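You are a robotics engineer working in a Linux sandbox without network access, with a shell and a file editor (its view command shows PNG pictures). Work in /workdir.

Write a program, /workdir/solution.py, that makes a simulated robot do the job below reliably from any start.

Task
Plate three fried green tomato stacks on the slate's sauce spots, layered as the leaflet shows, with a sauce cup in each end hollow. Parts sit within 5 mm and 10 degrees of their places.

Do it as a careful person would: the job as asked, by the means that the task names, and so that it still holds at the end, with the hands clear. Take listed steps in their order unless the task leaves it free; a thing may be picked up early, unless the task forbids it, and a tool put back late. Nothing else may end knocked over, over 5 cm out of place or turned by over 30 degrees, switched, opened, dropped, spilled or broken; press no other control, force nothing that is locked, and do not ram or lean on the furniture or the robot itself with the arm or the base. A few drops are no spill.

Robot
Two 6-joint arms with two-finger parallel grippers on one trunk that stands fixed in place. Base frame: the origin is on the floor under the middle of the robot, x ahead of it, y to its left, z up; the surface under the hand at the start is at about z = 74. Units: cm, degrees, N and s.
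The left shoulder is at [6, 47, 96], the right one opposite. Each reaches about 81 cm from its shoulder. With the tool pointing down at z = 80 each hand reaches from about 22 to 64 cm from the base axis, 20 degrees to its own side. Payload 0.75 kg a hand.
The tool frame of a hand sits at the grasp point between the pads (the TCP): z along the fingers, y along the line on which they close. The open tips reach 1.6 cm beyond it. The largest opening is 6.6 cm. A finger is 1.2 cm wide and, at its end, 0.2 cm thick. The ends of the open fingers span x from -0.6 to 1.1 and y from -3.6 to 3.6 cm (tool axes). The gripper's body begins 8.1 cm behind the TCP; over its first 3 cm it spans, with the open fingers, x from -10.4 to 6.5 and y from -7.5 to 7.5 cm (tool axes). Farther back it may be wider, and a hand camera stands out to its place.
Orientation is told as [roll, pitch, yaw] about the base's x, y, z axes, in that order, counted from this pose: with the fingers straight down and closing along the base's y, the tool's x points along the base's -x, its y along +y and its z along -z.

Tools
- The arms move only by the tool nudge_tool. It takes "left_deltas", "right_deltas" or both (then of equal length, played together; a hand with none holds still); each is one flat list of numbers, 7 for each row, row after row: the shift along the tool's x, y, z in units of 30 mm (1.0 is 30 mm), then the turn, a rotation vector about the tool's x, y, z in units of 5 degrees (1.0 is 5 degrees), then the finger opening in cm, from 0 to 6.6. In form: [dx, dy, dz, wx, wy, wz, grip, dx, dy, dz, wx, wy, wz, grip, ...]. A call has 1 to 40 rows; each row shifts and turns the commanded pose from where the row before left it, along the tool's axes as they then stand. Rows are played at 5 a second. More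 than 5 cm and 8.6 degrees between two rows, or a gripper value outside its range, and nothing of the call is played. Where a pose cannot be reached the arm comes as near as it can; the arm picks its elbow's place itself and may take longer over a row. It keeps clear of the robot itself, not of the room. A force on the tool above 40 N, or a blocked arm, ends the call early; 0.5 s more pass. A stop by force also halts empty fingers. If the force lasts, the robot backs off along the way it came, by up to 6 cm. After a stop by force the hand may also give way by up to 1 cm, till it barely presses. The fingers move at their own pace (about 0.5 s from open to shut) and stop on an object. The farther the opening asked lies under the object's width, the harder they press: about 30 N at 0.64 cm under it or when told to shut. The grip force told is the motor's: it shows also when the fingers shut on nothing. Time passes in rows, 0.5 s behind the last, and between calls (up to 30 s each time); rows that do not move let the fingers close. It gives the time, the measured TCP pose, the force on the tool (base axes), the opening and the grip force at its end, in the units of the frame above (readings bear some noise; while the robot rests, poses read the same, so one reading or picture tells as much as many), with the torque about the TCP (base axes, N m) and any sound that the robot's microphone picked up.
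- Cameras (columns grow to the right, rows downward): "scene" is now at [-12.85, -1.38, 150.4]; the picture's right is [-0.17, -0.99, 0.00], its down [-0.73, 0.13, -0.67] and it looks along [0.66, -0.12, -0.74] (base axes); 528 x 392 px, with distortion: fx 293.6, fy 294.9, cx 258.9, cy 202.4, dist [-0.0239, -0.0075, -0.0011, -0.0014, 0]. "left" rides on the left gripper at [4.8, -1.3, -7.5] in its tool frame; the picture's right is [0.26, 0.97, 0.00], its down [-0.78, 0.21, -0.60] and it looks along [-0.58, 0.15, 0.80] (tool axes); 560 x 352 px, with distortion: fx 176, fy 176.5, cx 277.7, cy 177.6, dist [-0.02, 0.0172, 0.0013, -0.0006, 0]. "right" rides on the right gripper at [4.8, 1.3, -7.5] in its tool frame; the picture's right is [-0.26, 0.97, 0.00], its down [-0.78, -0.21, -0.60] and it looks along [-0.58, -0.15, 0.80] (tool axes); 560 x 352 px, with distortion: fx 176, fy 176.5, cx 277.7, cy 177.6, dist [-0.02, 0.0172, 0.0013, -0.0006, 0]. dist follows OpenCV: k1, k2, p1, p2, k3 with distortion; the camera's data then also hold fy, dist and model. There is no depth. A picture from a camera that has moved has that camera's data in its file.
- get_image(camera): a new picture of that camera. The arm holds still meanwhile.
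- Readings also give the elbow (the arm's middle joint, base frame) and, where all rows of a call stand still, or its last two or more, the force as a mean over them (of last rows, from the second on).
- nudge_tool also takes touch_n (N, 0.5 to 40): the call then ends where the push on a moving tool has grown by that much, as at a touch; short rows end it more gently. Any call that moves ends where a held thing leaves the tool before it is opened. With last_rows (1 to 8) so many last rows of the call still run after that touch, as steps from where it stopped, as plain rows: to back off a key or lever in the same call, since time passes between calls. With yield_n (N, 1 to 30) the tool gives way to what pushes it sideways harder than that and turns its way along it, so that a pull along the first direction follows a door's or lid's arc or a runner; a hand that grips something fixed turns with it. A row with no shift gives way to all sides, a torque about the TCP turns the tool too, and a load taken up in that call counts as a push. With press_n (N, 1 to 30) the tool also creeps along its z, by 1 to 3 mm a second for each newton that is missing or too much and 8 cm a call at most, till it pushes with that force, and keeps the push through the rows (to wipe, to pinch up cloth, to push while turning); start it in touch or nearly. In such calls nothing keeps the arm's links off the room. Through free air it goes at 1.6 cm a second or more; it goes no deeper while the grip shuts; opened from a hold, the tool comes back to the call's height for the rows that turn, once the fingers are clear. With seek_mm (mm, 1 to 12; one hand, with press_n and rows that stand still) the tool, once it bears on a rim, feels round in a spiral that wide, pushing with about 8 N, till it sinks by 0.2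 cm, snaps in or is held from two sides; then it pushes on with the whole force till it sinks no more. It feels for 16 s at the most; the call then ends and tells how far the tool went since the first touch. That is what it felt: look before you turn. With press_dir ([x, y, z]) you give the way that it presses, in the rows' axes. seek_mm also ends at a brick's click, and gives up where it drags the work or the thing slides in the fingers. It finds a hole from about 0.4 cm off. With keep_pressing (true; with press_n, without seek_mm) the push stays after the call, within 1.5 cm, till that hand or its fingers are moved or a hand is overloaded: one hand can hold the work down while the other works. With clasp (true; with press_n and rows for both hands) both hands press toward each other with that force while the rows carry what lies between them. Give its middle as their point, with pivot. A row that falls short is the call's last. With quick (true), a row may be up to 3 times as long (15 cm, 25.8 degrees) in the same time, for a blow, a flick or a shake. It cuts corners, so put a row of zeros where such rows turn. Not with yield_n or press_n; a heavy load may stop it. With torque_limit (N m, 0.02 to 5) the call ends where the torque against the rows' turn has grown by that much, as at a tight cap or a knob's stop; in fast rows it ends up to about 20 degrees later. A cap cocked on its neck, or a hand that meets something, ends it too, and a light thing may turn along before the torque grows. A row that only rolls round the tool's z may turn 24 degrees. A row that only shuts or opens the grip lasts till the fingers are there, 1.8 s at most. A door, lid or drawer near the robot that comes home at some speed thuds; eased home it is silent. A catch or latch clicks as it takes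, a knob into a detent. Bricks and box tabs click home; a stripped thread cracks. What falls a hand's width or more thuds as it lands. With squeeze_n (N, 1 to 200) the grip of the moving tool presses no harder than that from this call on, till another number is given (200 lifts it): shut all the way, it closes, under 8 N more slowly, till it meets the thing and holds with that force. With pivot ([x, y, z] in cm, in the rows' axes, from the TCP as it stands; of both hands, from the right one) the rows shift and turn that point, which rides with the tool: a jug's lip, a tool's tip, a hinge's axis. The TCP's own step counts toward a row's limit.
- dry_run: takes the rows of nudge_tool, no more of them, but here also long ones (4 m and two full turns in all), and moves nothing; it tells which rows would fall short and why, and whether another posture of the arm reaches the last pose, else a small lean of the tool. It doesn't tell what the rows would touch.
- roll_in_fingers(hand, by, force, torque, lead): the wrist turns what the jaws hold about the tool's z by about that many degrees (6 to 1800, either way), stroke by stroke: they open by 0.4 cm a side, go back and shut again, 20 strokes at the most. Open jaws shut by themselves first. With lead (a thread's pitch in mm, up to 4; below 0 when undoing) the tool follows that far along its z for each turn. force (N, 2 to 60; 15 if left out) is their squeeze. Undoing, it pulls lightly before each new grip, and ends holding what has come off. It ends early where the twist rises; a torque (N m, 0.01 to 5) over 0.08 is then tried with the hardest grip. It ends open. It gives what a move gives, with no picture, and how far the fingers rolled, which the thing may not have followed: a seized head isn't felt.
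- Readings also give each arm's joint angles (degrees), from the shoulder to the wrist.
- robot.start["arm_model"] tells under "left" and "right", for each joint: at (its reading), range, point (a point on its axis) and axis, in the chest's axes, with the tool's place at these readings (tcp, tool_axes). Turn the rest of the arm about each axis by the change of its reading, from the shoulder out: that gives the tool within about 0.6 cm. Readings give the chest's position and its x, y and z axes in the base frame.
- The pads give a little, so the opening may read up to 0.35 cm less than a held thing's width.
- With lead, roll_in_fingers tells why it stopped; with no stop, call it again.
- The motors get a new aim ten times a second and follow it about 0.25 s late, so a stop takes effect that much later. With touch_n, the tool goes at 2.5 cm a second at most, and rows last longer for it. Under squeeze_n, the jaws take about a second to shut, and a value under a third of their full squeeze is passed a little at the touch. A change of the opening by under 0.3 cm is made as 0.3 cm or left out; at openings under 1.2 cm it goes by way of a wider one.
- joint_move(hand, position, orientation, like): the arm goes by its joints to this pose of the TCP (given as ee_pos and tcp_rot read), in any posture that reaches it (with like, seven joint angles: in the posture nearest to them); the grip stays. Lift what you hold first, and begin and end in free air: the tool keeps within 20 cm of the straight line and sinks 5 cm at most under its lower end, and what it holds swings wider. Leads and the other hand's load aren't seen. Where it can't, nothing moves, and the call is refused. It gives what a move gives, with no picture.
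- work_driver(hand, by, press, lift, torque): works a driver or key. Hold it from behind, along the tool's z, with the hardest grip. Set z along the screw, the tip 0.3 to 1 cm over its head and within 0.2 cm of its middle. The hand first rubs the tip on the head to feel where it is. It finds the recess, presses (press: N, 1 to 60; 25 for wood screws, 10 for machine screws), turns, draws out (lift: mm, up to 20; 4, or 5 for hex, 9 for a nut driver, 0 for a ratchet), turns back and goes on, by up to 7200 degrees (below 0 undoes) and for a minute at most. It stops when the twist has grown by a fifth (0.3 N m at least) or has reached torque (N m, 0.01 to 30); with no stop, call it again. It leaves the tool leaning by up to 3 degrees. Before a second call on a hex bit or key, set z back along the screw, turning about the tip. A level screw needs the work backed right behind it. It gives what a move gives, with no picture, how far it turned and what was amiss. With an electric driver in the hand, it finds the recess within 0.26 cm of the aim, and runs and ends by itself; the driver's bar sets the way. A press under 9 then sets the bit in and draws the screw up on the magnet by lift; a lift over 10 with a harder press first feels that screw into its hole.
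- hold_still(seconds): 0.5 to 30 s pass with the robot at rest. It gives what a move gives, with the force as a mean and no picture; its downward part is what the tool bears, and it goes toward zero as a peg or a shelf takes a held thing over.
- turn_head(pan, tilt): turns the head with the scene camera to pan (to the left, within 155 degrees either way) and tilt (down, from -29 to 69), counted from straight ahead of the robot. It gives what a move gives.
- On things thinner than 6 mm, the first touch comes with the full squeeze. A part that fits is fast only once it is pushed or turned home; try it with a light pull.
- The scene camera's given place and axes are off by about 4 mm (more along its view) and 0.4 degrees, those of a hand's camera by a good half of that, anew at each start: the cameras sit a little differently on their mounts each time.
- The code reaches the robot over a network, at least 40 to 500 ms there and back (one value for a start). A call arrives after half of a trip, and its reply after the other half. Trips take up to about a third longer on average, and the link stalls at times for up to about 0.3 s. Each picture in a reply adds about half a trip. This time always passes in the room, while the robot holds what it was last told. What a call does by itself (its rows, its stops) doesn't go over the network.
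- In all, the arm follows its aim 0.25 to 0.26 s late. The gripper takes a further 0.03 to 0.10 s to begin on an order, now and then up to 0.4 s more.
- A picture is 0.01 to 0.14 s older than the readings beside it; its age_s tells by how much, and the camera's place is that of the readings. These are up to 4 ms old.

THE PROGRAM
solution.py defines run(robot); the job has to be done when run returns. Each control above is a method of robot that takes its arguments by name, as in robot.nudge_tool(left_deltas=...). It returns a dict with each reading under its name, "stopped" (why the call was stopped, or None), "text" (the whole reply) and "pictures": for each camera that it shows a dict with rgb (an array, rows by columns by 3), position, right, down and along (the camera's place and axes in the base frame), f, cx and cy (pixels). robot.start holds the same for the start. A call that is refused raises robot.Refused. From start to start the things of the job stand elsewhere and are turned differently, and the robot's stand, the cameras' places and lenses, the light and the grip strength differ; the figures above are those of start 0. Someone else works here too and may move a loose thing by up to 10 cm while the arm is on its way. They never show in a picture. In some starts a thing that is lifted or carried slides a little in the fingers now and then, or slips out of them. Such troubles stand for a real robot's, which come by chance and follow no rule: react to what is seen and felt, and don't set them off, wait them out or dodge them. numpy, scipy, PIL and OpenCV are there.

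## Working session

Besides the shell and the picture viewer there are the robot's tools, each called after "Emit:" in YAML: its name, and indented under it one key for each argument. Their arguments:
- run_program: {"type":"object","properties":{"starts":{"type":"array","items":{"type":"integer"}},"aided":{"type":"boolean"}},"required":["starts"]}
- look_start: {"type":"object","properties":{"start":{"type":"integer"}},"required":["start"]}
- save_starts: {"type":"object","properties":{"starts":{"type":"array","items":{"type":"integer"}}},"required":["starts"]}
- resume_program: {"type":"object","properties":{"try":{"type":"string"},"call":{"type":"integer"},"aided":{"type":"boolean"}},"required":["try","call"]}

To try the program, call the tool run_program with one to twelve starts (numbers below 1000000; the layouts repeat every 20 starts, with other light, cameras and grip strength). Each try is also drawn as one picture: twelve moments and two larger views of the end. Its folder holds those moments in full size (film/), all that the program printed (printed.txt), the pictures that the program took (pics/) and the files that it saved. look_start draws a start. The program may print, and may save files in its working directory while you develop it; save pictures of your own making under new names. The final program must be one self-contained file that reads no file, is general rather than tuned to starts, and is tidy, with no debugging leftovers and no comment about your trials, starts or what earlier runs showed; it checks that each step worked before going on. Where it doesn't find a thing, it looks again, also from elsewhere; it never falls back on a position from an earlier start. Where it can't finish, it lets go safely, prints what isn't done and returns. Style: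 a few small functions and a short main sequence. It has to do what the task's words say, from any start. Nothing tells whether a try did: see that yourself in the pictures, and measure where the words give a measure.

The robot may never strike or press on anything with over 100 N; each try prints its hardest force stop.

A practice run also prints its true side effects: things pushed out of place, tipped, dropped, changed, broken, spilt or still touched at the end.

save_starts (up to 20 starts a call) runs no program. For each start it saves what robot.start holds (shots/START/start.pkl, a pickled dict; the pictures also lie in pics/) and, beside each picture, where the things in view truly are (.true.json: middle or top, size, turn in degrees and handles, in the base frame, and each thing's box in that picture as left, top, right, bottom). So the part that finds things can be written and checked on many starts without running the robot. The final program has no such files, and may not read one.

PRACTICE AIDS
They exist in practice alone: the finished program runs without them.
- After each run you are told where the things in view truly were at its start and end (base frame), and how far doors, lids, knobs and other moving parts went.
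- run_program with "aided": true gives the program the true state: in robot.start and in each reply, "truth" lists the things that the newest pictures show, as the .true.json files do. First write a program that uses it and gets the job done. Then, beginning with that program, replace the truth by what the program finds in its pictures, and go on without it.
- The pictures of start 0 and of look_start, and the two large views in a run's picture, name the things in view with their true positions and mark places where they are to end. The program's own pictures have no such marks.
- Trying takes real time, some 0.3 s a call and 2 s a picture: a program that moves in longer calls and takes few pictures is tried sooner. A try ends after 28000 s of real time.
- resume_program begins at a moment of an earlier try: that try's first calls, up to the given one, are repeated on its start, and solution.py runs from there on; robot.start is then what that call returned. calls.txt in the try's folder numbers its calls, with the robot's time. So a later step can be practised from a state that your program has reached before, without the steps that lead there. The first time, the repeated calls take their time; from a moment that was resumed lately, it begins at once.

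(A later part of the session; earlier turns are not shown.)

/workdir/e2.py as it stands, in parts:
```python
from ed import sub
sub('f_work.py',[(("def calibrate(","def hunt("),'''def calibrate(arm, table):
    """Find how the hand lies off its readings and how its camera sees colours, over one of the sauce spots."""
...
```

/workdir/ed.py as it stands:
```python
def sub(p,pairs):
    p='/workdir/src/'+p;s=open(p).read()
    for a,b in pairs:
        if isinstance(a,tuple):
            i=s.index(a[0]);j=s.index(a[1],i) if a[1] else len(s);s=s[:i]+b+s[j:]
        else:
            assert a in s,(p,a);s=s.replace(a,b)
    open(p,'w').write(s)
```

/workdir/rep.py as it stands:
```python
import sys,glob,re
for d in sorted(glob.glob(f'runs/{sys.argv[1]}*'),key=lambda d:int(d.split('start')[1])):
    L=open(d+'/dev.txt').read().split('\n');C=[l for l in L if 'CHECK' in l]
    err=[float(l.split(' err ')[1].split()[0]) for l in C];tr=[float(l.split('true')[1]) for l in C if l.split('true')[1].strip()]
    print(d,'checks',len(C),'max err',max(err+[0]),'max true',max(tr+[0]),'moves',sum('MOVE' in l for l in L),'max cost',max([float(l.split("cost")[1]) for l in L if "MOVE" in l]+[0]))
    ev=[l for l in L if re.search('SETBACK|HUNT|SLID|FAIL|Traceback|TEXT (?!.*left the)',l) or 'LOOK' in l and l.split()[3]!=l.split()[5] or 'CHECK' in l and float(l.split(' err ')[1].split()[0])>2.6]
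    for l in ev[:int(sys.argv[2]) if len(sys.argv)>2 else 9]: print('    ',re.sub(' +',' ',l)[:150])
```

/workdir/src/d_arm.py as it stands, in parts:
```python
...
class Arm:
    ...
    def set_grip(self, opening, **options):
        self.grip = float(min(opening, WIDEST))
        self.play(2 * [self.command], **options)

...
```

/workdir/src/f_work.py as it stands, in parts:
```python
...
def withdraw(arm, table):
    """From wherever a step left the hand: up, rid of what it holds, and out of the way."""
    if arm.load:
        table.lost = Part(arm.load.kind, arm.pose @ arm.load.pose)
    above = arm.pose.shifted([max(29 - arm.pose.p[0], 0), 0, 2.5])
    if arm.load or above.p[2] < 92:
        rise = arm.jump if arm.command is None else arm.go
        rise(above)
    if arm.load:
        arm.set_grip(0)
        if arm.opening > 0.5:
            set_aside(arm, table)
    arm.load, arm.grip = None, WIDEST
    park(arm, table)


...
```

Emit:
run_program:
  starts: [144,145,146,147,148,149,150,151,152,153,162,163]

```text
start 144: the program ran to its end; ended at 995 s after 536 calls; force stops 0; side effects: none; picture: runs/043_start144/film.png
truly, at the start (base frame, cm): slate platter middle [46.6, 10.8, 74.8], turned -91.0 degrees; fried green tomato middle [54.2, 49.7, 75.1], turned -91.0 degrees; mozzarella round middle [53.9, -17.1, 74.9], turned -44.0 degrees; red tomato slice middle [44.8, -23.2, 74.9], turned 3.0 degrees; fried green tomato middle [54.1, 40.7, 75.1], turned 50.0 degrees; pickle chip middle [50.7, -38.1, 74.5], turned -127.0 degrees; fried green tomato middle [47.6, 49.8, 75.1], turned 144.0 degrees; ham round middle [44.9, -17.0, 74.9], turned -169.0 degrees; pimento cheese round middle [53.8, -23.3, 74.9], turned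 -122.0 degrees; fried green tomato middle [47.5, 40.8, 75.1], turned -75.0 degrees; yellow cherry tomato half middle [40.1, -36.9, 74.9], turned 104.0 degrees; fried green tomato middle [41.0, 49.8, 75.1], turned 19.0 degrees; mozzarella round middle [35.7, -29.3, 74.9], turned 66.0 degrees; red tomato slice middle [35.9, -16.9, 74.9], turned 113.0 degrees; fried green tomato middle [40.9, 40.8, 75.1], turned 160.0 degrees; pickle chip middle [35.8, -23.1, 74.9], turned -153.0 degrees
truly, at the end (base frame, cm): slate platter middle [46.6, 10.8, 74.8], turned -91.0 degrees; fried green tomato middle [46.4, 1.3, 79.9], turned -170.0 degrees; mozzarella round middle [46.3, 1.3, 77.5], turned -51.0 degrees; red tomato slice middle [47.0, 20.3, 78.6], turned 19.0 degrees; fried green tomato middle [46.3, 1.3, 76.3], turned 21.0 degrees; pickle chip middle [46.2, 1.3, 81.1], turned -137.0 degrees; fried green tomato middle [46.7, 10.7, 79.9], turned 136.0 degrees; ham round middle [46.6, 10.9, 77.5], turned 136.0 degrees; pimento cheese round middle [46.6, 10.9, 78.6], turned -110.0 degrees; fried green tomato middle [46.6, 10.8, 76.3], turned -169.0 degrees; yellow cherry tomato half middle [46.6, 10.9, 81.4], turned 110.0 degrees; fried green tomato middle [47.0, 20.3, 79.9], turned 8.0 degrees; mozzarella round middle [46.9, 20.3, 77.5], turned 9.0 degrees; red tomato slice middle [46.4, 1.3, 78.6], turned 152.0 degrees; fried green tomato middle [46.9, 20.2, 76.3], turned 74.0 degrees; pickle chip middle [46.9, 20.4, 81.1], turned -67.0 degrees
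Done.

start 145: the program ran to its end; ended at 983 s after 534 calls; force stops 0; side effects: none; picture: runs/043_start145/film.png
truly, at the start (base frame, cm): slate platter middle [50.2, -0.2, 74.8], turned -93.0 degrees; fried green tomato middle [55.0, 39.0, 75.1], turned -90.0 degrees; mozzarella round middle [54.0, -28.3, 74.9], turned -43.0 degrees; red tomato slice middle [45.0, -34.5, 74.9], turned 4.0 degrees; fried green tomato middle [55.0, 30.0, 75.1], turned 51.0 degrees; pickle chip middle [52.3, -53.3, 74.5], turned -94.0 degrees; fried green tomato middle [48.4, 39.0, 75.1], turned 145.0 degrees; ham round middle [45.0, -28.3, 74.9], turned -168.0 degrees; pimento cheese round middle [54.0, -34.5, 74.9], turned -121.0 degrees; fried green tomato middle [48.4, 30.0, 75.1], turned -74.0 degrees; yellow cherry tomato half middle [44.8, -49.9, 74.9], turned 115.0 degrees; fried green tomato middle [41.8, 39.0, 75.1], turned 20.0 degrees; mozzarella round middle [36.0, -40.7, 74.9], turned 67.0 degrees; red tomato slice middle [36.0, -28.3, 74.9], turned 114.0 degrees; fried green tomato middle [41.8, 30.0, 75.1], turned 161.0 degrees; pickle chip middle [36.0, -34.5, 74.9], turned -152.0 degrees
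truly, at the end (base frame, cm): slate platter middle [50.2, -0.2, 74.8], turned -93.0 degrees; fried green tomato middle [50.3, -0.3, 79.9], turned -156.0 degrees; red tomato slice middle [50.6, 9.3, 78.6], turned 64.0 degrees; fried green tomato middle [50.6, 9.2, 79.9], turned 30.0 degrees; pickle chip middle [50.8, 9.2, 81.1], turned -9.0 degrees; fried green tomato middle [49.8, -9.7, 76.3], turned 104.0 degrees; ham round middle [50.2, -0.2, 77.5], turned 151.0 degrees; pimento cheese round middle [50.2, -0.2, 78.6], turned -45.0 degrees; fried green tomato middle [50.1, -0.1, 76.3], turned -159.0 degrees; yellow cherry tomato half middle [50.3, -0.2, 81.4], turned -114.0 degrees; fried green tomato middle [49.9, -9.7, 79.9], turned -22.0 degrees; mozzarella round middle [50.6, 9.3, 77.5], turned 72.0 degrees; red tomato slice middle [49.8, -9.6, 78.6], turned 113.0 degrees; fried green tomato middle [50.7, 9.2, 76.3], turned 156.0 degrees; pickle chip middle [49.8, -9.7, 81.1], turned 123.0 degrees; pink sauce cup middle [51.0, 17.6, 76.8], turned -130.0 degrees
Done.

start 146: the program ran to its end; ended at 982 s after 550 calls; force stops 0; side effects: none; picture: runs/043_start146/film.png
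truly, at the start (base frame, cm): slate platter middle [50.5, 0.0, 74.8], turned -90.0 degrees; fried green tomato middle [56.1, 39.1, 75.1], turned -95.0 degrees; mozzarella round middle [54.0, -28.3, 74.9], turned -43.0 degrees; red tomato slice middle [45.0, -34.5, 74.9], turned 4.0 degrees; fried green tomato middle [55.3, 30.1, 75.1], turned 46.0 degrees; pickle chip middle [51.6, -41.3, 74.9], turned 14.0 degrees; fried green tomato middle [49.5, 39.7, 75.1], turned 140.0 degrees; ham round middle [45.0, -28.3, 74.9], turned -168.0 degrees; pimento cheese round middle [54.0, -34.5, 74.9], turned -121.0 degrees; fried green tomato middle [48.7, 30.8, 75.1], turned -79.0 degrees; yellow cherry tomato half middle [54.6, -49.7, 74.9], turned -74.0 degrees; fried green tomato middle [43.0, 40.3, 75.1], turned 15.0 degrees; mozzarella round middle [36.0, -40.7, 74.9], turned 67.0 degrees; red tomato slice middle [36.0, -28.3, 74.9], turned 114.0 degrees; fried green tomato middle [42.1, 31.4, 75.1], turned 156.0 degrees; pickle chip middle [36.0, -34.5, 74.9], turned -152.0 degrees
truly, at the end (base frame, cm): slate platter middle [50.5, 0.0, 74.8], turned -90.0 degrees; fried green tomato middle [50.6, 9.5, 79.9], turned -121.0 degrees; red tomato slice middle [50.6, 9.4, 78.6], turned 84.0 degrees; fried green tomato middle [50.5, 0.1, 76.3], turned -20.0 degrees; pickle chip middle [50.4, -9.4, 81.1], turned -31.0 degrees; fried green tomato middle [50.6, -0.1, 79.9], turned 55.0 degrees; ham round middle [50.4, 0.1, 77.5], turned 151.0 degrees; pimento cheese round middle [50.5, 0.0, 78.6], turned -45.0 degrees; fried green tomato middle [50.4, -9.5, 76.3], turned -176.0 degrees; yellow cherry tomato half middle [50.5, 0.1, 81.4], turned -75.0 degrees; fried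 green tomato middle [50.3, -9.5, 79.9], turned -16.0 degrees; mozzarella round middle [50.6, 9.6, 77.5], turned 92.0 degrees; red tomato slice middle [50.5, -9.4, 78.6], turned 93.0 degrees; fried green tomato middle [50.5, 9.6, 76.3], turned 50.0 degrees; pickle chip middle [50.7, 9.4, 81.1], turned -77.0 degrees; pink sauce cup middle [50.7, 17.9, 76.8], turned -145.0 degrees
Setback: the fried tomato is not where it was expected
Done.

start 147: the program ran to its end; ended at 1112 s after 545 calls; force stops 0; side effects: none; picture: runs/043_start147/film.png
truly, at the start (base frame, cm): slate platter middle [42.5, 15.2, 74.8], turned -94.0 degrees; fried green tomato middle [51.6, 53.9, 75.1], turned -92.0 degrees; mozzarella round middle [49.2, -13.2, 74.9], turned -44.0 degrees; red tomato slice middle [40.0, -19.2, 74.9], turned 3.0 degrees; fried green tomato middle [51.3, 44.9, 75.1], turned 49.0 degrees; pickle chip middle [50.6, -38.4, 74.5], turned 149.0 degrees; fried green tomato middle [45.0, 54.1, 75.1], turned 143.0 degrees; ham round middle [40.2, -13.0, 74.9], turned -169.0 degrees; pimento cheese round middle [49.0, -19.4, 74.9], turned -122.0 degrees; fried green tomato middle [44.7, 45.1, 75.1], turned -76.0 degrees; yellow cherry tomato half middle [41.2, -27.2, 75.2], turned -120.0 degrees; fried green tomato middle [38.4, 54.4, 75.1], turned 18.0 degrees; mozzarella round middle [30.9, -25.1, 74.9], turned 66.0 degrees; red tomato slice middle [31.2, -12.8, 74.9], turned 113.0 degrees; fried green tomato middle [38.1, 45.4, 75.1], turned 159.0 degrees; pickle chip middle [31.0, -18.9, 74.9], turned -153.0 degrees
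truly, at the end (base frame, cm): slate platter middle [42.5, 15.2, 74.8], turned -94.0 degrees; fried green tomato middle [42.6, 15.3, 79.9], turned -121.0 degrees; mozzarella round middle [41.7, 5.6, 77.5], turned -38.0 degrees; red tomato slice middle [43.3, 24.7, 78.6], turned 0.0 degrees; fried green tomato middle [43.2, 24.7, 79.9], turned 33.0 degrees; pickle chip middle [43.2, 24.7, 81.1], turned -108.0 degrees; fried green tomato middle [42.0, 5.6, 76.3], turned 140.0 degrees; ham round middle [42.5, 15.2, 77.5], turned -94.0 degrees; pimento cheese round middle [42.5, 15.1, 78.6], turned -105.0 degrees; fried green tomato middle [41.9, 5.7, 79.9], turned -43.0 degrees; yellow cherry tomato half middle [42.5, 15.2, 81.4], turned -121.0 degrees; fried green tomato middle [42.7, 15.2, 76.3], turned 3.0 degrees; mozzarella round middle [43.2, 24.7, 77.5], turned 26.0 degrees; red tomato slice middle [41.9, 5.8, 78.6], turned 128.0 degrees; fried green tomato middle [43.1, 24.7, 76.3], turned 148.0 degrees; pickle chip middle [41.7, 5.6, 81.1], turned -83.0 degrees
Setback: the right arm was stopped: stopped in row 9 (right hand): the held thing left the tool; the commanded pose is now the measured one
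Setback: the left arm was stopped: stopped in row 6 (left hand): the held thing left the tool; the commanded pose is now the measured one
Done.

start 148: the program ran to its end; ended at 902 s after 483 calls; force stops 0; side effects: none; picture: runs/043_start148/film.png
truly, at the start (base frame, cm): slate platter middle [47.6, 4.7, 74.8], turned -93.0 degrees; fried green tomato middle [53.5, 44.3, 75.1], turned -97.0 degrees; mozzarella round middle [54.2, -23.5, 74.9], turned -42.0 degrees; red tomato slice middle [45.3, -29.8, 74.9], turned 5.0 degrees; fried green tomato middle [52.4, 35.4, 75.1], turned 44.0 degrees; pickle chip middle [55.5, -47.8, 74.5], turned 79.0 degrees; fried green tomato middle [46.9, 45.1, 75.1], turned 138.0 degrees; ham round middle [45.2, -23.6, 74.9], turned -167.0 degrees; pimento cheese round middle [54.3, -29.7, 74.9], turned -120.0 degrees; fried green tomato middle [45.8, 36.2, 75.1], turned -81.0 degrees; yellow cherry tomato half middle [49.3, -54.0, 74.9], turned -15.0 degrees; fried green tomato middle [40.4, 45.9, 75.1], turned 13.0 degrees; mozzarella round middle [36.4, -36.1, 74.9], turned 68.0 degrees; red tomato slice middle [36.2, -23.7, 74.9], turned 115.0 degrees; fried green tomato middle [39.3, 37.0, 75.1], turned 154.0 degrees; pickle chip middle [36.3, -29.9, 74.9], turned -151.0 degrees
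truly, at the end (base frame, cm): slate platter middle [47.6, 4.7, 74.8], turned -93.0 degrees; fried green tomato middle [47.6, 4.7, 79.9], turned -157.0 degrees; red tomato slice middle [48.0, 14.2, 78.6], turned 30.0 degrees; fried green tomato middle [47.5, 4.7, 76.3], turned 40.0 degrees; pickle chip middle [48.1, 14.2, 81.1], turned 175.0 degrees; fried green tomato middle [46.9, -4.8, 79.9], turned 142.0 degrees; ham round middle [47.4, 4.6, 77.5], turned 157.0 degrees; pimento cheese round middle [47.6, 4.8, 78.6], turned -44.0 degrees; fried green tomato middle [47.1, -4.7, 76.3], turned -166.0 degrees; yellow cherry tomato half middle [47.6, 4.8, 81.4], turned 120.0 degrees; fried green tomato middle [48.2, 14.0, 79.9], turned 1.0 degrees; mozzarella round middle [47.9, 14.2, 77.5], turned 34.0 degrees; fried green tomato middle [48.0, 14.2, 76.3], turned 64.0 degrees; pickle chip middle [47.1, -4.8, 81.1], turned -72.0 degrees; pink sauce cup middle [48.4, 22.5, 76.8], turned -142.0 degrees; white sauce cup middle [46.6, -13.1, 76.8], turned 167.0 degrees
Setback: the fried tomato is not where it was expected
Done.

start 149: the program ran to its end; ended at 865 s after 519 calls; force stops 0; side effects: none; picture: runs/043_start149/film.png
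truly, at the start (base frame, cm): slate platter middle [45.0, 5.3, 74.8], turned -85.0 degrees; fried green tomato middle [50.0, 44.0, 75.1], turned -90.0 degrees; mozzarella round middle [49.1, -22.8, 74.9], turned -43.0 degrees; red tomato slice middle [40.2, -29.1, 74.9], turned 4.0 degrees; fried green tomato middle [50.0, 35.0, 75.1], turned 51.0 degrees; pickle chip middle [39.2, -47.2, 74.5], turned 141.0 degrees; fried green tomato middle [43.4, 44.0, 75.1], turned 145.0 degrees; ham round middle [40.1, -22.9, 74.9], turned -168.0 degrees; pimento cheese round middle [49.2, -29.0, 74.9], turned -121.0 degrees; fried green tomato middle [43.4, 35.0, 75.1], turned -74.0 degrees; yellow cherry tomato half middle [33.4, -45.7, 74.9], turned 61.0 degrees; fried green tomato middle [36.8, 44.0, 75.1], turned 20.0 degrees; mozzarella round middle [31.2, -35.4, 74.9], turned 67.0 degrees; red tomato slice middle [31.1, -23.0, 74.9], turned 114.0 degrees; fried green tomato middle [36.8, 35.0, 75.1], turned 161.0 degrees; pickle chip middle [31.2, -29.2, 74.9], turned -152.0 degrees
truly, at the end (base frame, cm): slate platter middle [45.0, 5.3, 74.8], turned -85.0 degrees; fried green tomato middle [44.2, 14.7, 79.9], turned -159.0 degrees; mozzarella round middle [45.7, -4.3, 77.5], turned -43.0 degrees; red tomato slice middle [44.3, 14.7, 78.6], turned 64.0 degrees; fried green tomato middle [45.7, -4.4, 79.9], turned -34.0 degrees; pickle chip middle [44.0, 14.7, 81.1], turned -118.0 degrees; fried green tomato middle [44.3, 14.6, 76.3], turned 136.0 degrees; ham round middle [44.9, 5.3, 77.5], turned 161.0 degrees; pimento cheese round middle [45.0, 5.3, 78.6], turned -41.0 degrees; fried green tomato middle [45.7, -4.1, 76.3], turned -165.0 degrees; yellow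 cherry tomato half middle [45.0, 5.1, 81.4], turned -158.0 degrees; fried green tomato middle [45.0, 5.3, 79.9], turned 115.0 degrees; mozzarella round middle [44.1, 14.7, 77.5], turned 66.0 degrees; red tomato slice middle [45.6, -4.2, 78.6], turned 107.0 degrees; fried green tomato middle [45.0, 5.3, 76.3], turned -134.0 degrees; pickle chip middle [45.6, -4.3, 81.1], turned -63.0 degrees
Setback: the left arm was stopped: stopped in row 7 (left hand): the held thing left the tool; the commanded pose is now the measured one
Done.

start 150: the program ran to its end; ended at 840 s after 474 calls; force stops 0; side effects: none; picture: runs/043_start150/film.png
truly, at the start (base frame, cm): slate platter middle [48.6, 5.5, 74.8], turned -93.0 degrees; fried green tomato middle [60.0, 44.0, 75.1], turned -90.0 degrees; mozzarella round middle [58.4, -23.0, 74.9], turned -42.0 degrees; red tomato slice middle [49.5, -29.3, 74.9], turned 5.0 degrees; fried green tomato middle [60.0, 35.0, 75.1], turned 51.0 degrees; pickle chip middle [49.4, -47.2, 74.5], turned -141.0 degrees; fried green tomato middle [53.4, 44.0, 75.1], turned 145.0 degrees; ham round middle [49.4, -23.1, 74.9], turned -167.0 degrees; pimento cheese round middle [58.5, -29.2, 74.9], turned -120.0 degrees; fried green tomato middle [53.4, 35.0, 75.1], turned -74.0 degrees; yellow cherry tomato half middle [58.1, -44.3, 74.9], turned 7.0 degrees; fried green tomato middle [46.8, 44.0, 75.1], turned 20.0 degrees; mozzarella round middle [40.6, -35.6, 74.9], turned 68.0 degrees; red tomato slice middle [40.4, -23.2, 74.9], turned 115.0 degrees; fried green tomato middle [46.8, 35.0, 75.1], turned 161.0 degrees; pickle chip middle [40.5, -29.4, 74.9], turned -151.0 degrees
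truly, at the end (base frame, cm): slate platter middle [48.6, 5.5, 74.8], turned -93.0 degrees; fried green tomato middle [48.1, -3.9, 76.3], turned -170.0 degrees; red tomato slice middle [49.2, 14.9, 78.6], turned -11.0 degrees; fried green tomato middle [48.2, -4.0, 79.9], turned 31.0 degrees; pickle chip middle [49.2, 14.9, 81.1], turned -6.0 degrees; fried green tomato middle [48.7, 5.6, 76.3], turned 60.0 degrees; ham round middle [48.6, 5.5, 77.5], turned 164.0 degrees; pimento cheese round middle [48.7, 5.4, 78.6], turned -50.0 degrees; fried green tomato middle [48.8, 5.5, 79.9], turned -78.0 degrees; yellow cherry tomato half middle [48.7, 5.6, 81.4], turned 12.0 degrees; fried green tomato middle [49.2, 15.0, 76.3], turned 10.0 degrees; mozzarella round middle [49.1, 15.0, 77.5], turned 137.0 degrees; red tomato slice middle [48.1, -4.0, 78.6], turned 93.0 degrees; fried green tomato middle [49.1, 14.9, 79.9], turned 150.0 degrees; pickle chip middle [48.0, -4.1, 81.1], turned -76.0 degrees; pink sauce cup middle [49.6, 23.3, 76.8], turned -135.0 degrees
Done.

start 151: the program ran to its end; ended at 901 s after 443 calls; force stops 0; side effects: none; picture: runs/043_start151/film.png
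truly, at the start (base frame, cm): slate platter middle [42.0, 0.3, 74.8], turned -93.0 degrees; fried green tomato middle [50.4, 39.7, 75.1], turned -91.0 degrees; mozzarella round middle [49.0, -28.3, 74.9], turned -43.0 degrees; red tomato slice middle [40.0, -34.5, 74.9], turned 4.0 degrees; fried green tomato middle [50.2, 30.7, 75.1], turned 50.0 degrees; pickle chip middle [40.0, -49.4, 74.5], turned -80.0 degrees; fried green tomato middle [43.8, 39.8, 75.1], turned 144.0 degrees; ham round middle [40.0, -28.3, 74.9], turned -168.0 degrees; pimento cheese round middle [49.0, -34.5, 74.9], turned -121.0 degrees; fried green tomato middle [43.6, 30.8, 75.1], turned -75.0 degrees; yellow cherry tomato half middle [51.7, -48.5, 74.9], turned 171.0 degrees; fried green tomato middle [37.2, 39.9, 75.1], turned 19.0 degrees; mozzarella round middle [31.0, -40.7, 74.9], turned 67.0 degrees; red tomato slice middle [31.0, -28.3, 74.9], turned 114.0 degrees; fried green tomato middle [37.0, 30.9, 75.1], turned 160.0 degrees; pickle chip middle [31.0, -34.5, 74.9], turned -152.0 degrees
truly, at the end (base frame, cm): slate platter middle [42.0, 0.3, 74.8], turned -93.0 degrees; fried green tomato middle [41.4, -9.2, 79.9], turned 177.0 degrees; mozzarella round middle [42.5, 9.6, 77.5], turned -53.0 degrees; red tomato slice middle [42.5, 9.7, 78.6], turned 135.0 degrees; fried green tomato middle [41.5, -9.2, 76.3], turned -41.0 degrees; pickle chip middle [42.5, 9.6, 81.1], turned 63.0 degrees; fried green tomato middle [41.9, 0.3, 79.9], turned 52.0 degrees; ham round middle [42.0, 0.4, 77.5], turned 158.0 degrees; pimento cheese round middle [42.1, 0.3, 78.6], turned -77.0 degrees; fried green tomato middle [42.1, 0.3, 76.3], turned -84.0 degrees; yellow cherry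 tomato half middle [42.1, 0.3, 81.4], turned 168.0 degrees; fried green tomato middle [42.6, 9.7, 79.9], turned 3.0 degrees; red tomato slice middle [41.4, -9.3, 78.6], turned 159.0 degrees; fried green tomato middle [42.5, 9.8, 76.3], turned 150.0 degrees; pickle chip middle [41.6, -9.2, 81.1], turned -125.0 degrees; pink sauce cup middle [43.0, 18.1, 76.8], turned -127.0 degrees
Done.

start 152: the program ran to its end; ended at 950 s after 457 calls; force stops 0; side effects: none; picture: runs/043_start152/film.png
truly, at the start (base frame, cm): slate platter middle [44.0, -4.7, 74.8], turned -91.0 degrees; fried green tomato middle [54.7, 33.7, 75.1], turned -93.0 degrees; mozzarella round middle [54.0, -33.3, 74.9], turned -43.0 degrees; red tomato slice middle [45.0, -39.5, 74.9], turned 4.0 degrees; fried green tomato middle [54.3, 24.7, 75.1], turned 48.0 degrees; pickle chip middle [56.1, -57.7, 74.5], turned 90.0 degrees; fried green tomato middle [48.1, 34.0, 75.1], turned 142.0 degrees; ham round middle [45.0, -33.3, 74.9], turned -168.0 degrees; pimento cheese round middle [54.0, -39.5, 74.9], turned -121.0 degrees; fried green tomato middle [47.7, 25.0, 75.1], turned -77.0 degrees; yellow cherry tomato half middle [44.8, -61.2, 74.9], turned -130.0 degrees; fried green tomato middle [41.5, 34.3, 75.1], turned 17.0 degrees; mozzarella round middle [36.0, -45.7, 74.9], turned 67.0 degrees; red tomato slice middle [36.0, -33.3, 74.9], turned 114.0 degrees; fried green tomato middle [41.1, 25.3, 75.1], turned 158.0 degrees; pickle chip middle [36.0, -39.5, 74.9], turned -152.0 degrees
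truly, at the end (base frame, cm): slate platter middle [44.0, -4.7, 74.8], turned -91.0 degrees; fried green tomato middle [44.3, 4.7, 79.9], turned -167.0 degrees; mozzarella round middle [44.2, 4.7, 77.5], turned -47.0 degrees; red tomato slice middle [44.3, 4.8, 78.6], turned -6.0 degrees; fried green tomato middle [44.1, -4.7, 79.9], turned -16.0 degrees; pickle chip middle [44.1, 4.7, 81.1], turned 120.0 degrees; fried green tomato middle [44.0, -4.7, 76.3], turned 52.0 degrees; ham round middle [44.0, -4.6, 77.5], turned 152.0 degrees; pimento cheese round middle [44.2, -4.6, 78.6], turned -79.0 degrees; fried green tomato middle [44.2, 4.8, 76.3], turned -86.0 degrees; yellow cherry tomato half middle [44.1, -4.7, 81.4], turned -10.0 degrees; fried green tomato middle [43.8, -14.2, 76.3], turned 37.0 degrees; mozzarella round middle [43.8, -14.2, 77.5], turned 42.0 degrees; red tomato slice middle [43.8, -14.2, 78.6], turned -141.0 degrees; fried green tomato middle [43.7, -14.2, 79.9], turned -168.0 degrees; pickle chip middle [43.9, -14.1, 81.1], turned -118.0 degrees
Done.

start 153: the program ran to its end; ended at 1054 s after 529 calls; force stops 0; side effects: none; picture: runs/043_start153/film.png
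truly, at the start (base frame, cm): slate platter middle [46.1, 9.5, 74.8], turned -90.0 degrees; fried green tomato middle [54.5, 47.8, 75.1], turned -93.0 degrees; mozzarella round middle [54.0, -18.3, 74.9], turned -43.0 degrees; red tomato slice middle [45.0, -24.5, 74.9], turned 4.0 degrees; fried green tomato middle [54.1, 38.8, 75.1], turned 48.0 degrees; pickle chip middle [38.2, -41.6, 74.5], turned -123.0 degrees; fried green tomato middle [47.9, 48.1, 75.1], turned 142.0 degrees; ham round middle [45.0, -18.3, 74.9], turned -168.0 degrees; pimento cheese round middle [54.0, -24.5, 74.9], turned -121.0 degrees; fried green tomato middle [47.5, 39.1, 75.1], turned -77.0 degrees; yellow cherry tomato half middle [52.1, -41.3, 74.9], turned 72.0 degrees; fried green tomato middle [41.3, 48.4, 75.1], turned 17.0 degrees; mozzarella round middle [36.0, -30.7, 74.9], turned 67.0 degrees; red tomato slice middle [36.0, -18.3, 74.9], turned 114.0 degrees; fried green tomato middle [40.9, 39.4, 75.1], turned 158.0 degrees; pickle chip middle [36.0, -24.5, 74.9], turned -152.0 degrees
truly, at the end (base frame, cm): slate platter middle [46.1, 9.5, 74.8], turned -90.0 degrees; fried green tomato middle [46.1, 19.0, 79.9], turned -112.0 degrees; mozzarella round middle [45.9, -0.1, 77.5], turned -43.0 degrees; red tomato slice middle [46.0, 19.0, 78.6], turned 21.0 degrees; fried green tomato middle [46.1, 9.5, 79.9], turned -20.0 degrees; pickle chip middle [46.0, -0.1, 81.1], turned -159.0 degrees; fried green tomato middle [46.1, -0.1, 79.9], turned 138.0 degrees; ham round middle [46.1, 9.5, 77.5], turned 151.0 degrees; pimento cheese round middle [46.2, 9.5, 78.6], turned -86.0 degrees; fried green tomato middle [46.0, 0.1, 76.3], turned -161.0 degrees; yellow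 cherry tomato half middle [45.9, 9.6, 81.4], turned 157.0 degrees; fried green tomato middle [46.1, 18.9, 76.3], turned 8.0 degrees; mozzarella round middle [45.9, 19.0, 77.5], turned 12.0 degrees; fried green tomato middle [46.0, 9.5, 76.3], turned 149.0 degrees; pickle chip middle [46.1, 19.1, 81.1], turned -76.0 degrees; pink sauce cup middle [46.0, 27.3, 76.8], turned -142.0 degrees
Setback: the cherry tomato half is not where it was expected
Done.

start 162: the program ran to its end; ended at 1023 s after 509 calls; force stops 0; side effects: none; picture: runs/043_start162/film.png
truly, at the start (base frame, cm): slate platter middle [37.8, 15.0, 74.8], turned 81.0 degrees; fried green tomato middle [50.0, 54.0, 75.1], turned -90.0 degrees; mozzarella round middle [49.0, -13.3, 74.9], turned -43.0 degrees; red tomato slice middle [40.0, -19.5, 74.9], turned 4.0 degrees; fried green tomato middle [50.0, 45.0, 75.1], turned 51.0 degrees; pickle chip middle [51.9, -32.2, 74.5], turned 129.0 degrees; fried green tomato middle [43.4, 54.0, 75.1], turned 145.0 degrees; ham round middle [40.0, -13.3, 74.9], turned -168.0 degrees; pimento cheese round middle [49.0, -19.5, 74.9], turned -121.0 degrees; fried green tomato middle [43.4, 45.0, 75.1], turned -74.0 degrees; yellow cherry tomato half middle [42.1, -34.4, 74.9], turned -153.0 degrees; fried green tomato middle [36.8, 54.0, 75.1], turned 20.0 degrees; mozzarella round middle [31.0, -25.7, 74.9], turned 67.0 degrees; red tomato slice middle [31.0, -13.3, 74.9], turned 114.0 degrees; fried green tomato middle [36.8, 45.0, 75.1], turned 161.0 degrees; pickle chip middle [31.0, -19.5, 74.9], turned -152.0 degrees
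truly, at the end (base frame, cm): slate platter middle [37.8, 15.0, 74.8], turned 81.0 degrees; fried green tomato middle [37.8, 14.9, 79.9], turned -151.0 degrees; mozzarella round middle [36.2, 5.6, 77.5], turned -38.0 degrees; red tomato slice middle [39.4, 24.3, 78.6], turned 129.0 degrees; fried green tomato middle [39.4, 24.3, 79.9], turned -29.0 degrees; pickle chip middle [39.3, 24.3, 81.1], turned 44.0 degrees; fried green tomato middle [37.9, 14.9, 76.3], turned 130.0 degrees; ham round middle [37.8, 14.9, 77.5], turned -163.0 degrees; pimento cheese round middle [37.7, 14.9, 78.6], turned -106.0 degrees; fried green tomato middle [36.2, 5.6, 76.3], turned -169.0 degrees; yellow cherry tomato half middle [37.7, 15.0, 81.4], turned -142.0 degrees; fried green tomato middle [39.4, 24.3, 76.3], turned -75.0 degrees; mozzarella round middle [39.4, 24.4, 77.5], turned 137.0 degrees; red tomato slice middle [36.3, 5.6, 78.6], turned 108.0 degrees; fried green tomato middle [36.3, 5.5, 79.9], turned 61.0 degrees; pickle chip middle [36.3, 5.6, 81.1], turned -73.0 degrees
Done.

start 163: the program ran to its end; ended at 832 s after 505 calls; force stops 0; side effects: none; picture: runs/043_start163/film.png
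truly, at the start (base frame, cm): slate platter middle [42.1, 10.2, 74.8], turned -79.0 degrees; fried green tomato middle [55.0, 49.0, 75.1], turned -90.0 degrees; mozzarella round middle [54.0, -18.3, 74.9], turned -43.0 degrees; red tomato slice middle [45.0, -24.5, 74.9], turned 4.0 degrees; fried green tomato middle [55.0, 40.0, 75.1], turned 51.0 degrees; pickle chip middle [44.1, -31.0, 74.9], turned -115.0 degrees; fried green tomato middle [48.4, 49.0, 75.1], turned 145.0 degrees; ham round middle [45.0, -18.3, 74.9], turned -168.0 degrees; pimento cheese round middle [54.0, -24.5, 74.9], turned -121.0 degrees; fried green tomato middle [48.4, 40.0, 75.1], turned -74.0 degrees; yellow cherry tomato half middle [54.0, -41.8, 74.9], turned -25.0 degrees; fried green tomato middle [41.8, 49.0, 75.1], turned 20.0 degrees; mozzarella round middle [36.0, -30.7, 74.9], turned 67.0 degrees; red tomato slice middle [36.0, -18.3, 74.9], turned 114.0 degrees; fried green tomato middle [41.8, 40.0, 75.1], turned 161.0 degrees; pickle chip middle [36.0, -24.5, 74.9], turned -152.0 degrees
truly, at the end (base frame, cm): slate platter middle [42.1, 10.2, 74.8], turned -79.0 degrees; fried green tomato middle [44.0, 0.9, 79.9], turned -159.0 degrees; red tomato slice middle [40.3, 19.6, 78.6], turned 68.0 degrees; fried green tomato middle [40.4, 19.4, 79.9], turned -13.0 degrees; pickle chip middle [43.9, 0.9, 81.1], turned -149.0 degrees; fried green tomato middle [43.9, 0.8, 76.3], turned 51.0 degrees; ham round middle [42.0, 10.2, 77.5], turned 162.0 degrees; pimento cheese round middle [42.1, 10.3, 78.6], turned -50.0 degrees; fried green tomato middle [40.3, 19.4, 76.3], turned -165.0 degrees; yellow cherry tomato half middle [42.1, 10.1, 81.4], turned 75.0 degrees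; fried green tomato middle [42.1, 10.2, 76.3], turned 14.0 degrees; mozzarella round middle [40.1, 19.6, 77.5], turned -18.0 degrees; red tomato slice middle [43.9, 0.8, 78.6], turned 93.0 degrees; fried green tomato middle [42.2, 10.1, 79.9], turned 161.0 degrees; pickle chip middle [40.3, 19.5, 81.1], turned -53.0 degrees; pink sauce cup middle [38.5, 27.7, 76.8], turned -140.0 degrees
Setback: the red tomato is not where it was expected
Done.
```

```bash
cd /workdir; python3 rep.py 043 6 | grep -v SLID; grep -h "CHECK cherry" runs/043*/dev.txt | sed 's/^\[[0-9 ]*\] CHECK cherry 2//; s/ true *$//' | sort -k3,3n | paste - - | tr -s ' '; grep -h "slate d_mm" runs/04[23]*/dev.txt | awk '{print $NF}' | sort -n | head -8 | tr '\n' ' '
```

```text
runs/043_start144 checks 17 max err 1.5 max true 0 moves 25 max cost 7.7
runs/043_start145 checks 17 max err 2.4 max true 0 moves 23 max cost 5.0
runs/043_start146 checks 17 max err 1.9 max true 0 moves 24 max cost 5.1
     [33 80] SETBACK the fried tomato is not where it was expected
     [33 80] part FAIL fried tomato [34.05 3.9 74. ] sup [0.01] 
runs/043_start147 checks 17 max err 2.3 max true 0 moves 24 max cost 8.0
     [225 465] SETBACK the right arm was stopped: stopped in row 9 (right hand): the held thing left the tool; the commanded pose is now the measured one
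     [234 489] HUNT pimento cheese [39.21 -7.16 77.51] -> (array([ 42.22, -10.62, 74.71]), 8)
runs/043_start148 checks 17 max err 1.8 max true 0 moves 22 max cost 12.2
     [38 84] SETBACK the fried tomato is not where it was expected
     [38 84] part FAIL fried tomato [52.84 35.06 74.37] sup [0.23 0.3 0.24 0.24 0.05] 
runs/043_start149 checks 17 max err 1.9 max true 0 moves 22 max cost 4.7
     [481 796] SETBACK the left arm was stopped: stopped in row 7 (left hand): the held thing left the tool; the commanded pose is now the measured one
     [492 815] SETBACK the pink sauce cup is not where it was expected
     [492 815] part FAIL pink sauce cup [44.4 58.4 74.65] sup [0.33 0.3 0.22 0.3 0.2 0.33 0.24 0.27 0.24 0.21 0.27 0.27] 
     [494 822] HUNT pink sauce cup [44.4 58.4 74. ] ->
     [498 833] HUNT pink sauce cup [29.18 34.37 74.37] -> (array([29.18, 34.45, 74.49]), 0)
runs/043_start150 checks 17 max err 1.7 max true 0 moves 21 max cost 4.8
runs/043_start151 checks 17 max err 2.2 max true 0 moves 18 max cost 5.4
runs/043_start152 checks 17 max err 2.5 max true 0 moves 20 max cost 3.9
runs/043_start153 checks 17 max err 2.0 max true 0 moves 25 max cost 5.0
     [412 821] SETBACK the cherry tomato half is not where it was expected
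     [412 821] part FAIL cherry tomato half [32.3 -0.1 74. ] sup [0.1] 
runs/043_start162 checks 17 max err 1.4 max true 0 moves 23 max cost 9.2
runs/043_start163 checks 18 max err 2.7 max true 0 moves 22 max cost 5.9
     [174 295] SETBACK the red tomato is not where it was expected
     [174 295] part FAIL red tomato [ 45.86 -24.22 74.37] sup [0.11 0.11 0.1 0.11 0.1 ] 
     [424 700] CHECK pickle 3 r lean 16 w 3.01 held [-0.7 0.7 -0.6] end [-2.3 1.4 0.4] err 2.7 true 
 l lean 1 w 2.77 held [0.2 0.4 2.4] end [-0.1 0.1 -0.5] err 0.2	 l lean 1 w 2.84 held [-0.5 0.8 1. ] end [-0.2 0.7 -0.3] err 0.7
 r lean 8 w 2.72 held [ 0.9 -0.6 0.4] end [ 0.4 -0.8 -0.3] err 0.9	 r lean 8 w 2.79 held [ 0.5 -0.7 0.8] end [ 0.3 -0.5 -0.4] err 0.6
 l lean 20 w 2.62 held [-1. -0.8 1.7] end [-1.3 -0.5 0.4] err 1.4	 r lean 24 w 2.65 held [-1.4 -0.3 2.8] end [-0.9 -0.7 0.1] err 1.2
 r lean 25 w 2.7 held [ 1.3 -0. 0.4] end [ 1.1 -0. -0.4] err 1.1	 l lean 29 w 2.71 held [-1.6 0.3 1.3] end [-1.4 0.3 0.4] err 1.4
 r lean 29 w 2.7 held [-0.7 -0.5 2.1] end [-0.9 -0.6 0.8] err 1.1	 r lean 29 w 2.74 held [0.7 0.3 0.9] end [ 1.2 -0. 0.2] err 1.2
 r lean 30 w 2.71 held [ 0.5 -0.4 0.7] end [ 1.2 -0.6 0. ] err 1.4	 r lean 31 w 2.63 held [-0.4 0.9 2.1] end [0.6 0.7 0.2] err 0.9
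0.9 0.91 0.91 0.91 0.91 0.91 0.91 0.92 
```

View /workdir/runs/043_start144/film.png

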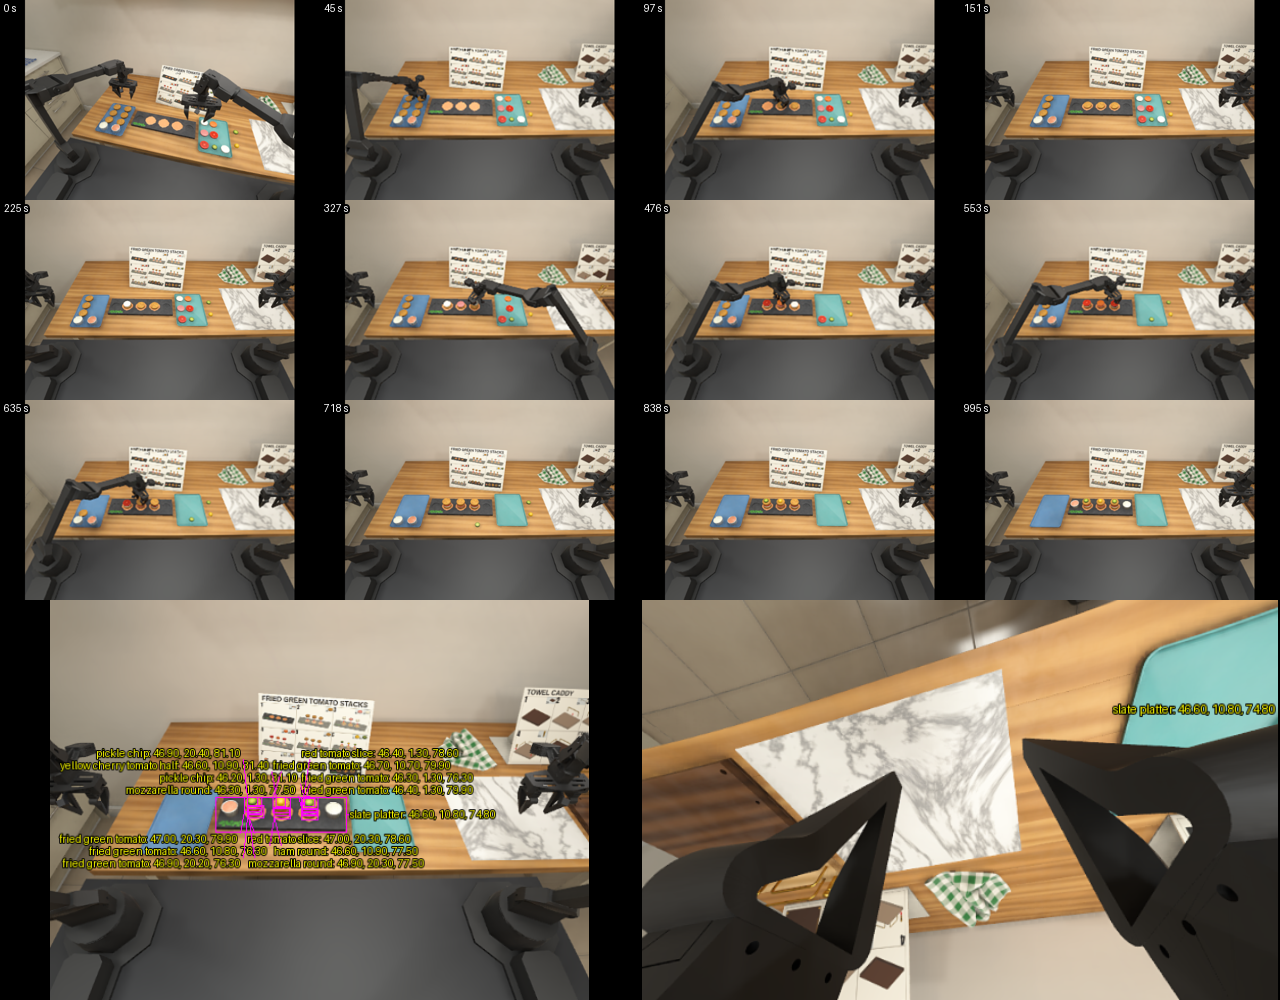

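```bash
cd /workdir; grep -A16 "MOVE pink" runs/043_start149/dev.txt | head -20 | cut -c1-150; sed -n 478,492p runs/043_start149/calls.txt | cut -c1-120; grep -h -A3 "TEXT.*left the" runs/03[78]*/dev.txt runs/04[123]*/dev.txt | grep grip | cut -c1-60 | paste - - -
```

```text
[474 782] MOVE pink sauce cup left [30.26 35.54 74.37] -> 0 [43.75 23.62 75.15] lean 10 yaws -25 -75 cost 0.3
[476 786]    part pink s [30.38 35.7  74.39] d_mm [1.3 1.5 0.2] tilt [-0.5 -0.2] sup 1.0 
[478 790]    part pink s [30.38 35.7  74.37] d_mm [ 0.3  0.2 -0.2] tilt [-0.2  0.7] sup 0.87 
[480 794]    grip 0 -> 5.3 moved [0.  0.  0.1]
[481 796] TEXT nudge_tool stopped in row 7 (left hand): the held thing left the tool; the commanded pose is now the measured one {}
[481 796] SETBACK the left arm was stopped: stopped in row 7 (left hand): the held thing left the tool; the commanded pose is now the measured one
[483 798]    grip 0 -> 1.09 moved [ 0.8 -0.2  1.1]
[486 806]    grip 6.6 -> 6.59 moved [ 0.1 -0.   0.2]
[490 812] LOOK 1 of 1 slate [44.94  5.85 74.  ]
[492 815] SETBACK the pink sauce cup is not where it was expected
[492 815]    part FAIL pink sauce cup [44.4  58.4  74.65] sup [0.33 0.3  0.22 0.3  0.2  0.33 0.24 0.27 0.24 0.21 0.27 0.27] 
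[494 822] HUNT pink sauce cup [44.4 58.4 74. ] ->
[496 826]    part pink s [29.08 34.42 74.49] d_mm [-1.   0.5 -3.4] tilt [1.8 0.5] sup 0.92 
[498 833] HUNT pink sauce cup [29.18 34.37 74.37] -> (array([29.18, 34.45, 74.49]), 0)
[498 833] MOVE pink sauce cup left [29.18 34.45 74.49] -> 0 [43.75 23.62 75.15] lean 10 yaws -45 -75 cost 0.3
[500 836]    part pink s [29.1  34.47 74.45] d_mm [-0.9  0.2 -0.4] tilt [0.9 0.3] sup 1.0 
[502 840]    part pink s [29.15 34.44 74.41] d_mm [ 0.1 -0.4 -0.4] tilt [0.8 1. ] sup 0.92 
[504 844]    grip 0 -> 5.38 moved [ 0.4 -0.   0.1]
[506 846]    part pink s [29.14 34.4  77.69] d_mm [ 0.4 -0.3 -0.4] tilt [-1.2  1.1] sup 0.93 
[506 846]    load  [ 0.5  0.1 -0.3] axis [-1.5 -0.1] w 5.38
478 789.5 s get_image
479 791.9 s nudge_tool
480 794.1 s nudge_tool
481 796.3 s nudge_tool
482 797.1 s joint_move
483 798.1 s nudge_tool
484 802.6 s nudge_tool
485 804.6 s nudge_tool
486 805.9 s nudge_tool
487 807.9 s nudge_tool
488 811.1 s nudge_tool
489 811.9 s joint_move
490 811.9 s get_image
491 815.4 s nudge_tool
492 815.4 s get_image
[238 436]    grip 0 -> 0.0 moved [-0.1  0.4  1.2]	[407 748]    grip 0 -> 0.0 moved [ 0.1 -0.3  0.8]	[380 654]    grip 0 -> 0.0 moved [0.9 0.4 1.1]
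[207 361]    grip 0 -> 0.72 moved [ 0.2 -0.8  0.6]	[210 370]    grip 6.6 -> 6.58 moved [ 0.  -0.   0.2]	[303 528]    grip 0 -> 0.0 moved [ 0.3 -0.7  1.6]
[420 853]    grip 0 -> 0.0 moved [ 0.4 -0.4  2.6]	[333 620]    grip 0 -> 0.0 moved [ 0.2 -0.3  1.5]	[48 106]    grip 0 -> 0.0 moved [1.  1.1 3.9]
[171 301]    grip 0 -> 0.0 moved [0.4 0.2 2. ]	[227 467]    grip 0 -> 0.0 moved [0.2 0.7 2.2]	[316 654]    grip 0 -> 0.0 moved [0.6 0.3 2.1]
[483 798]    grip 0 -> 1.09 moved [ 0.8 -0.2  1.1]	[486 806]    grip 6.6 -> 6.59 moved [ 0.1 -0.   0.2]	
```

```bash
cd /workdir; cat > e1.py <<'E'
from ed import sub
sub('f_work.py',[('''        arm.set_grip(0)
        if arm.opening > 0.5:''','''        for _ in range(2):  # Under a squeeze limit the fingers shut slowly.
            arm.set_grip(0)
        if arm.opening > 0.5:''')])
E
python3 e1.py; ./mk.sh; python3 -c "import solution"; rm -f dev.txt; cat mk.sh
```

```text
1364 solution.py
#!/bin/sh
cd /workdir; cat src/[a-y]_*.py > solution.py; [ "$1" = final ] || cat src/z_dev.py >> solution.py; python3 -m py_compile solution.py && wc -l solution.py
```

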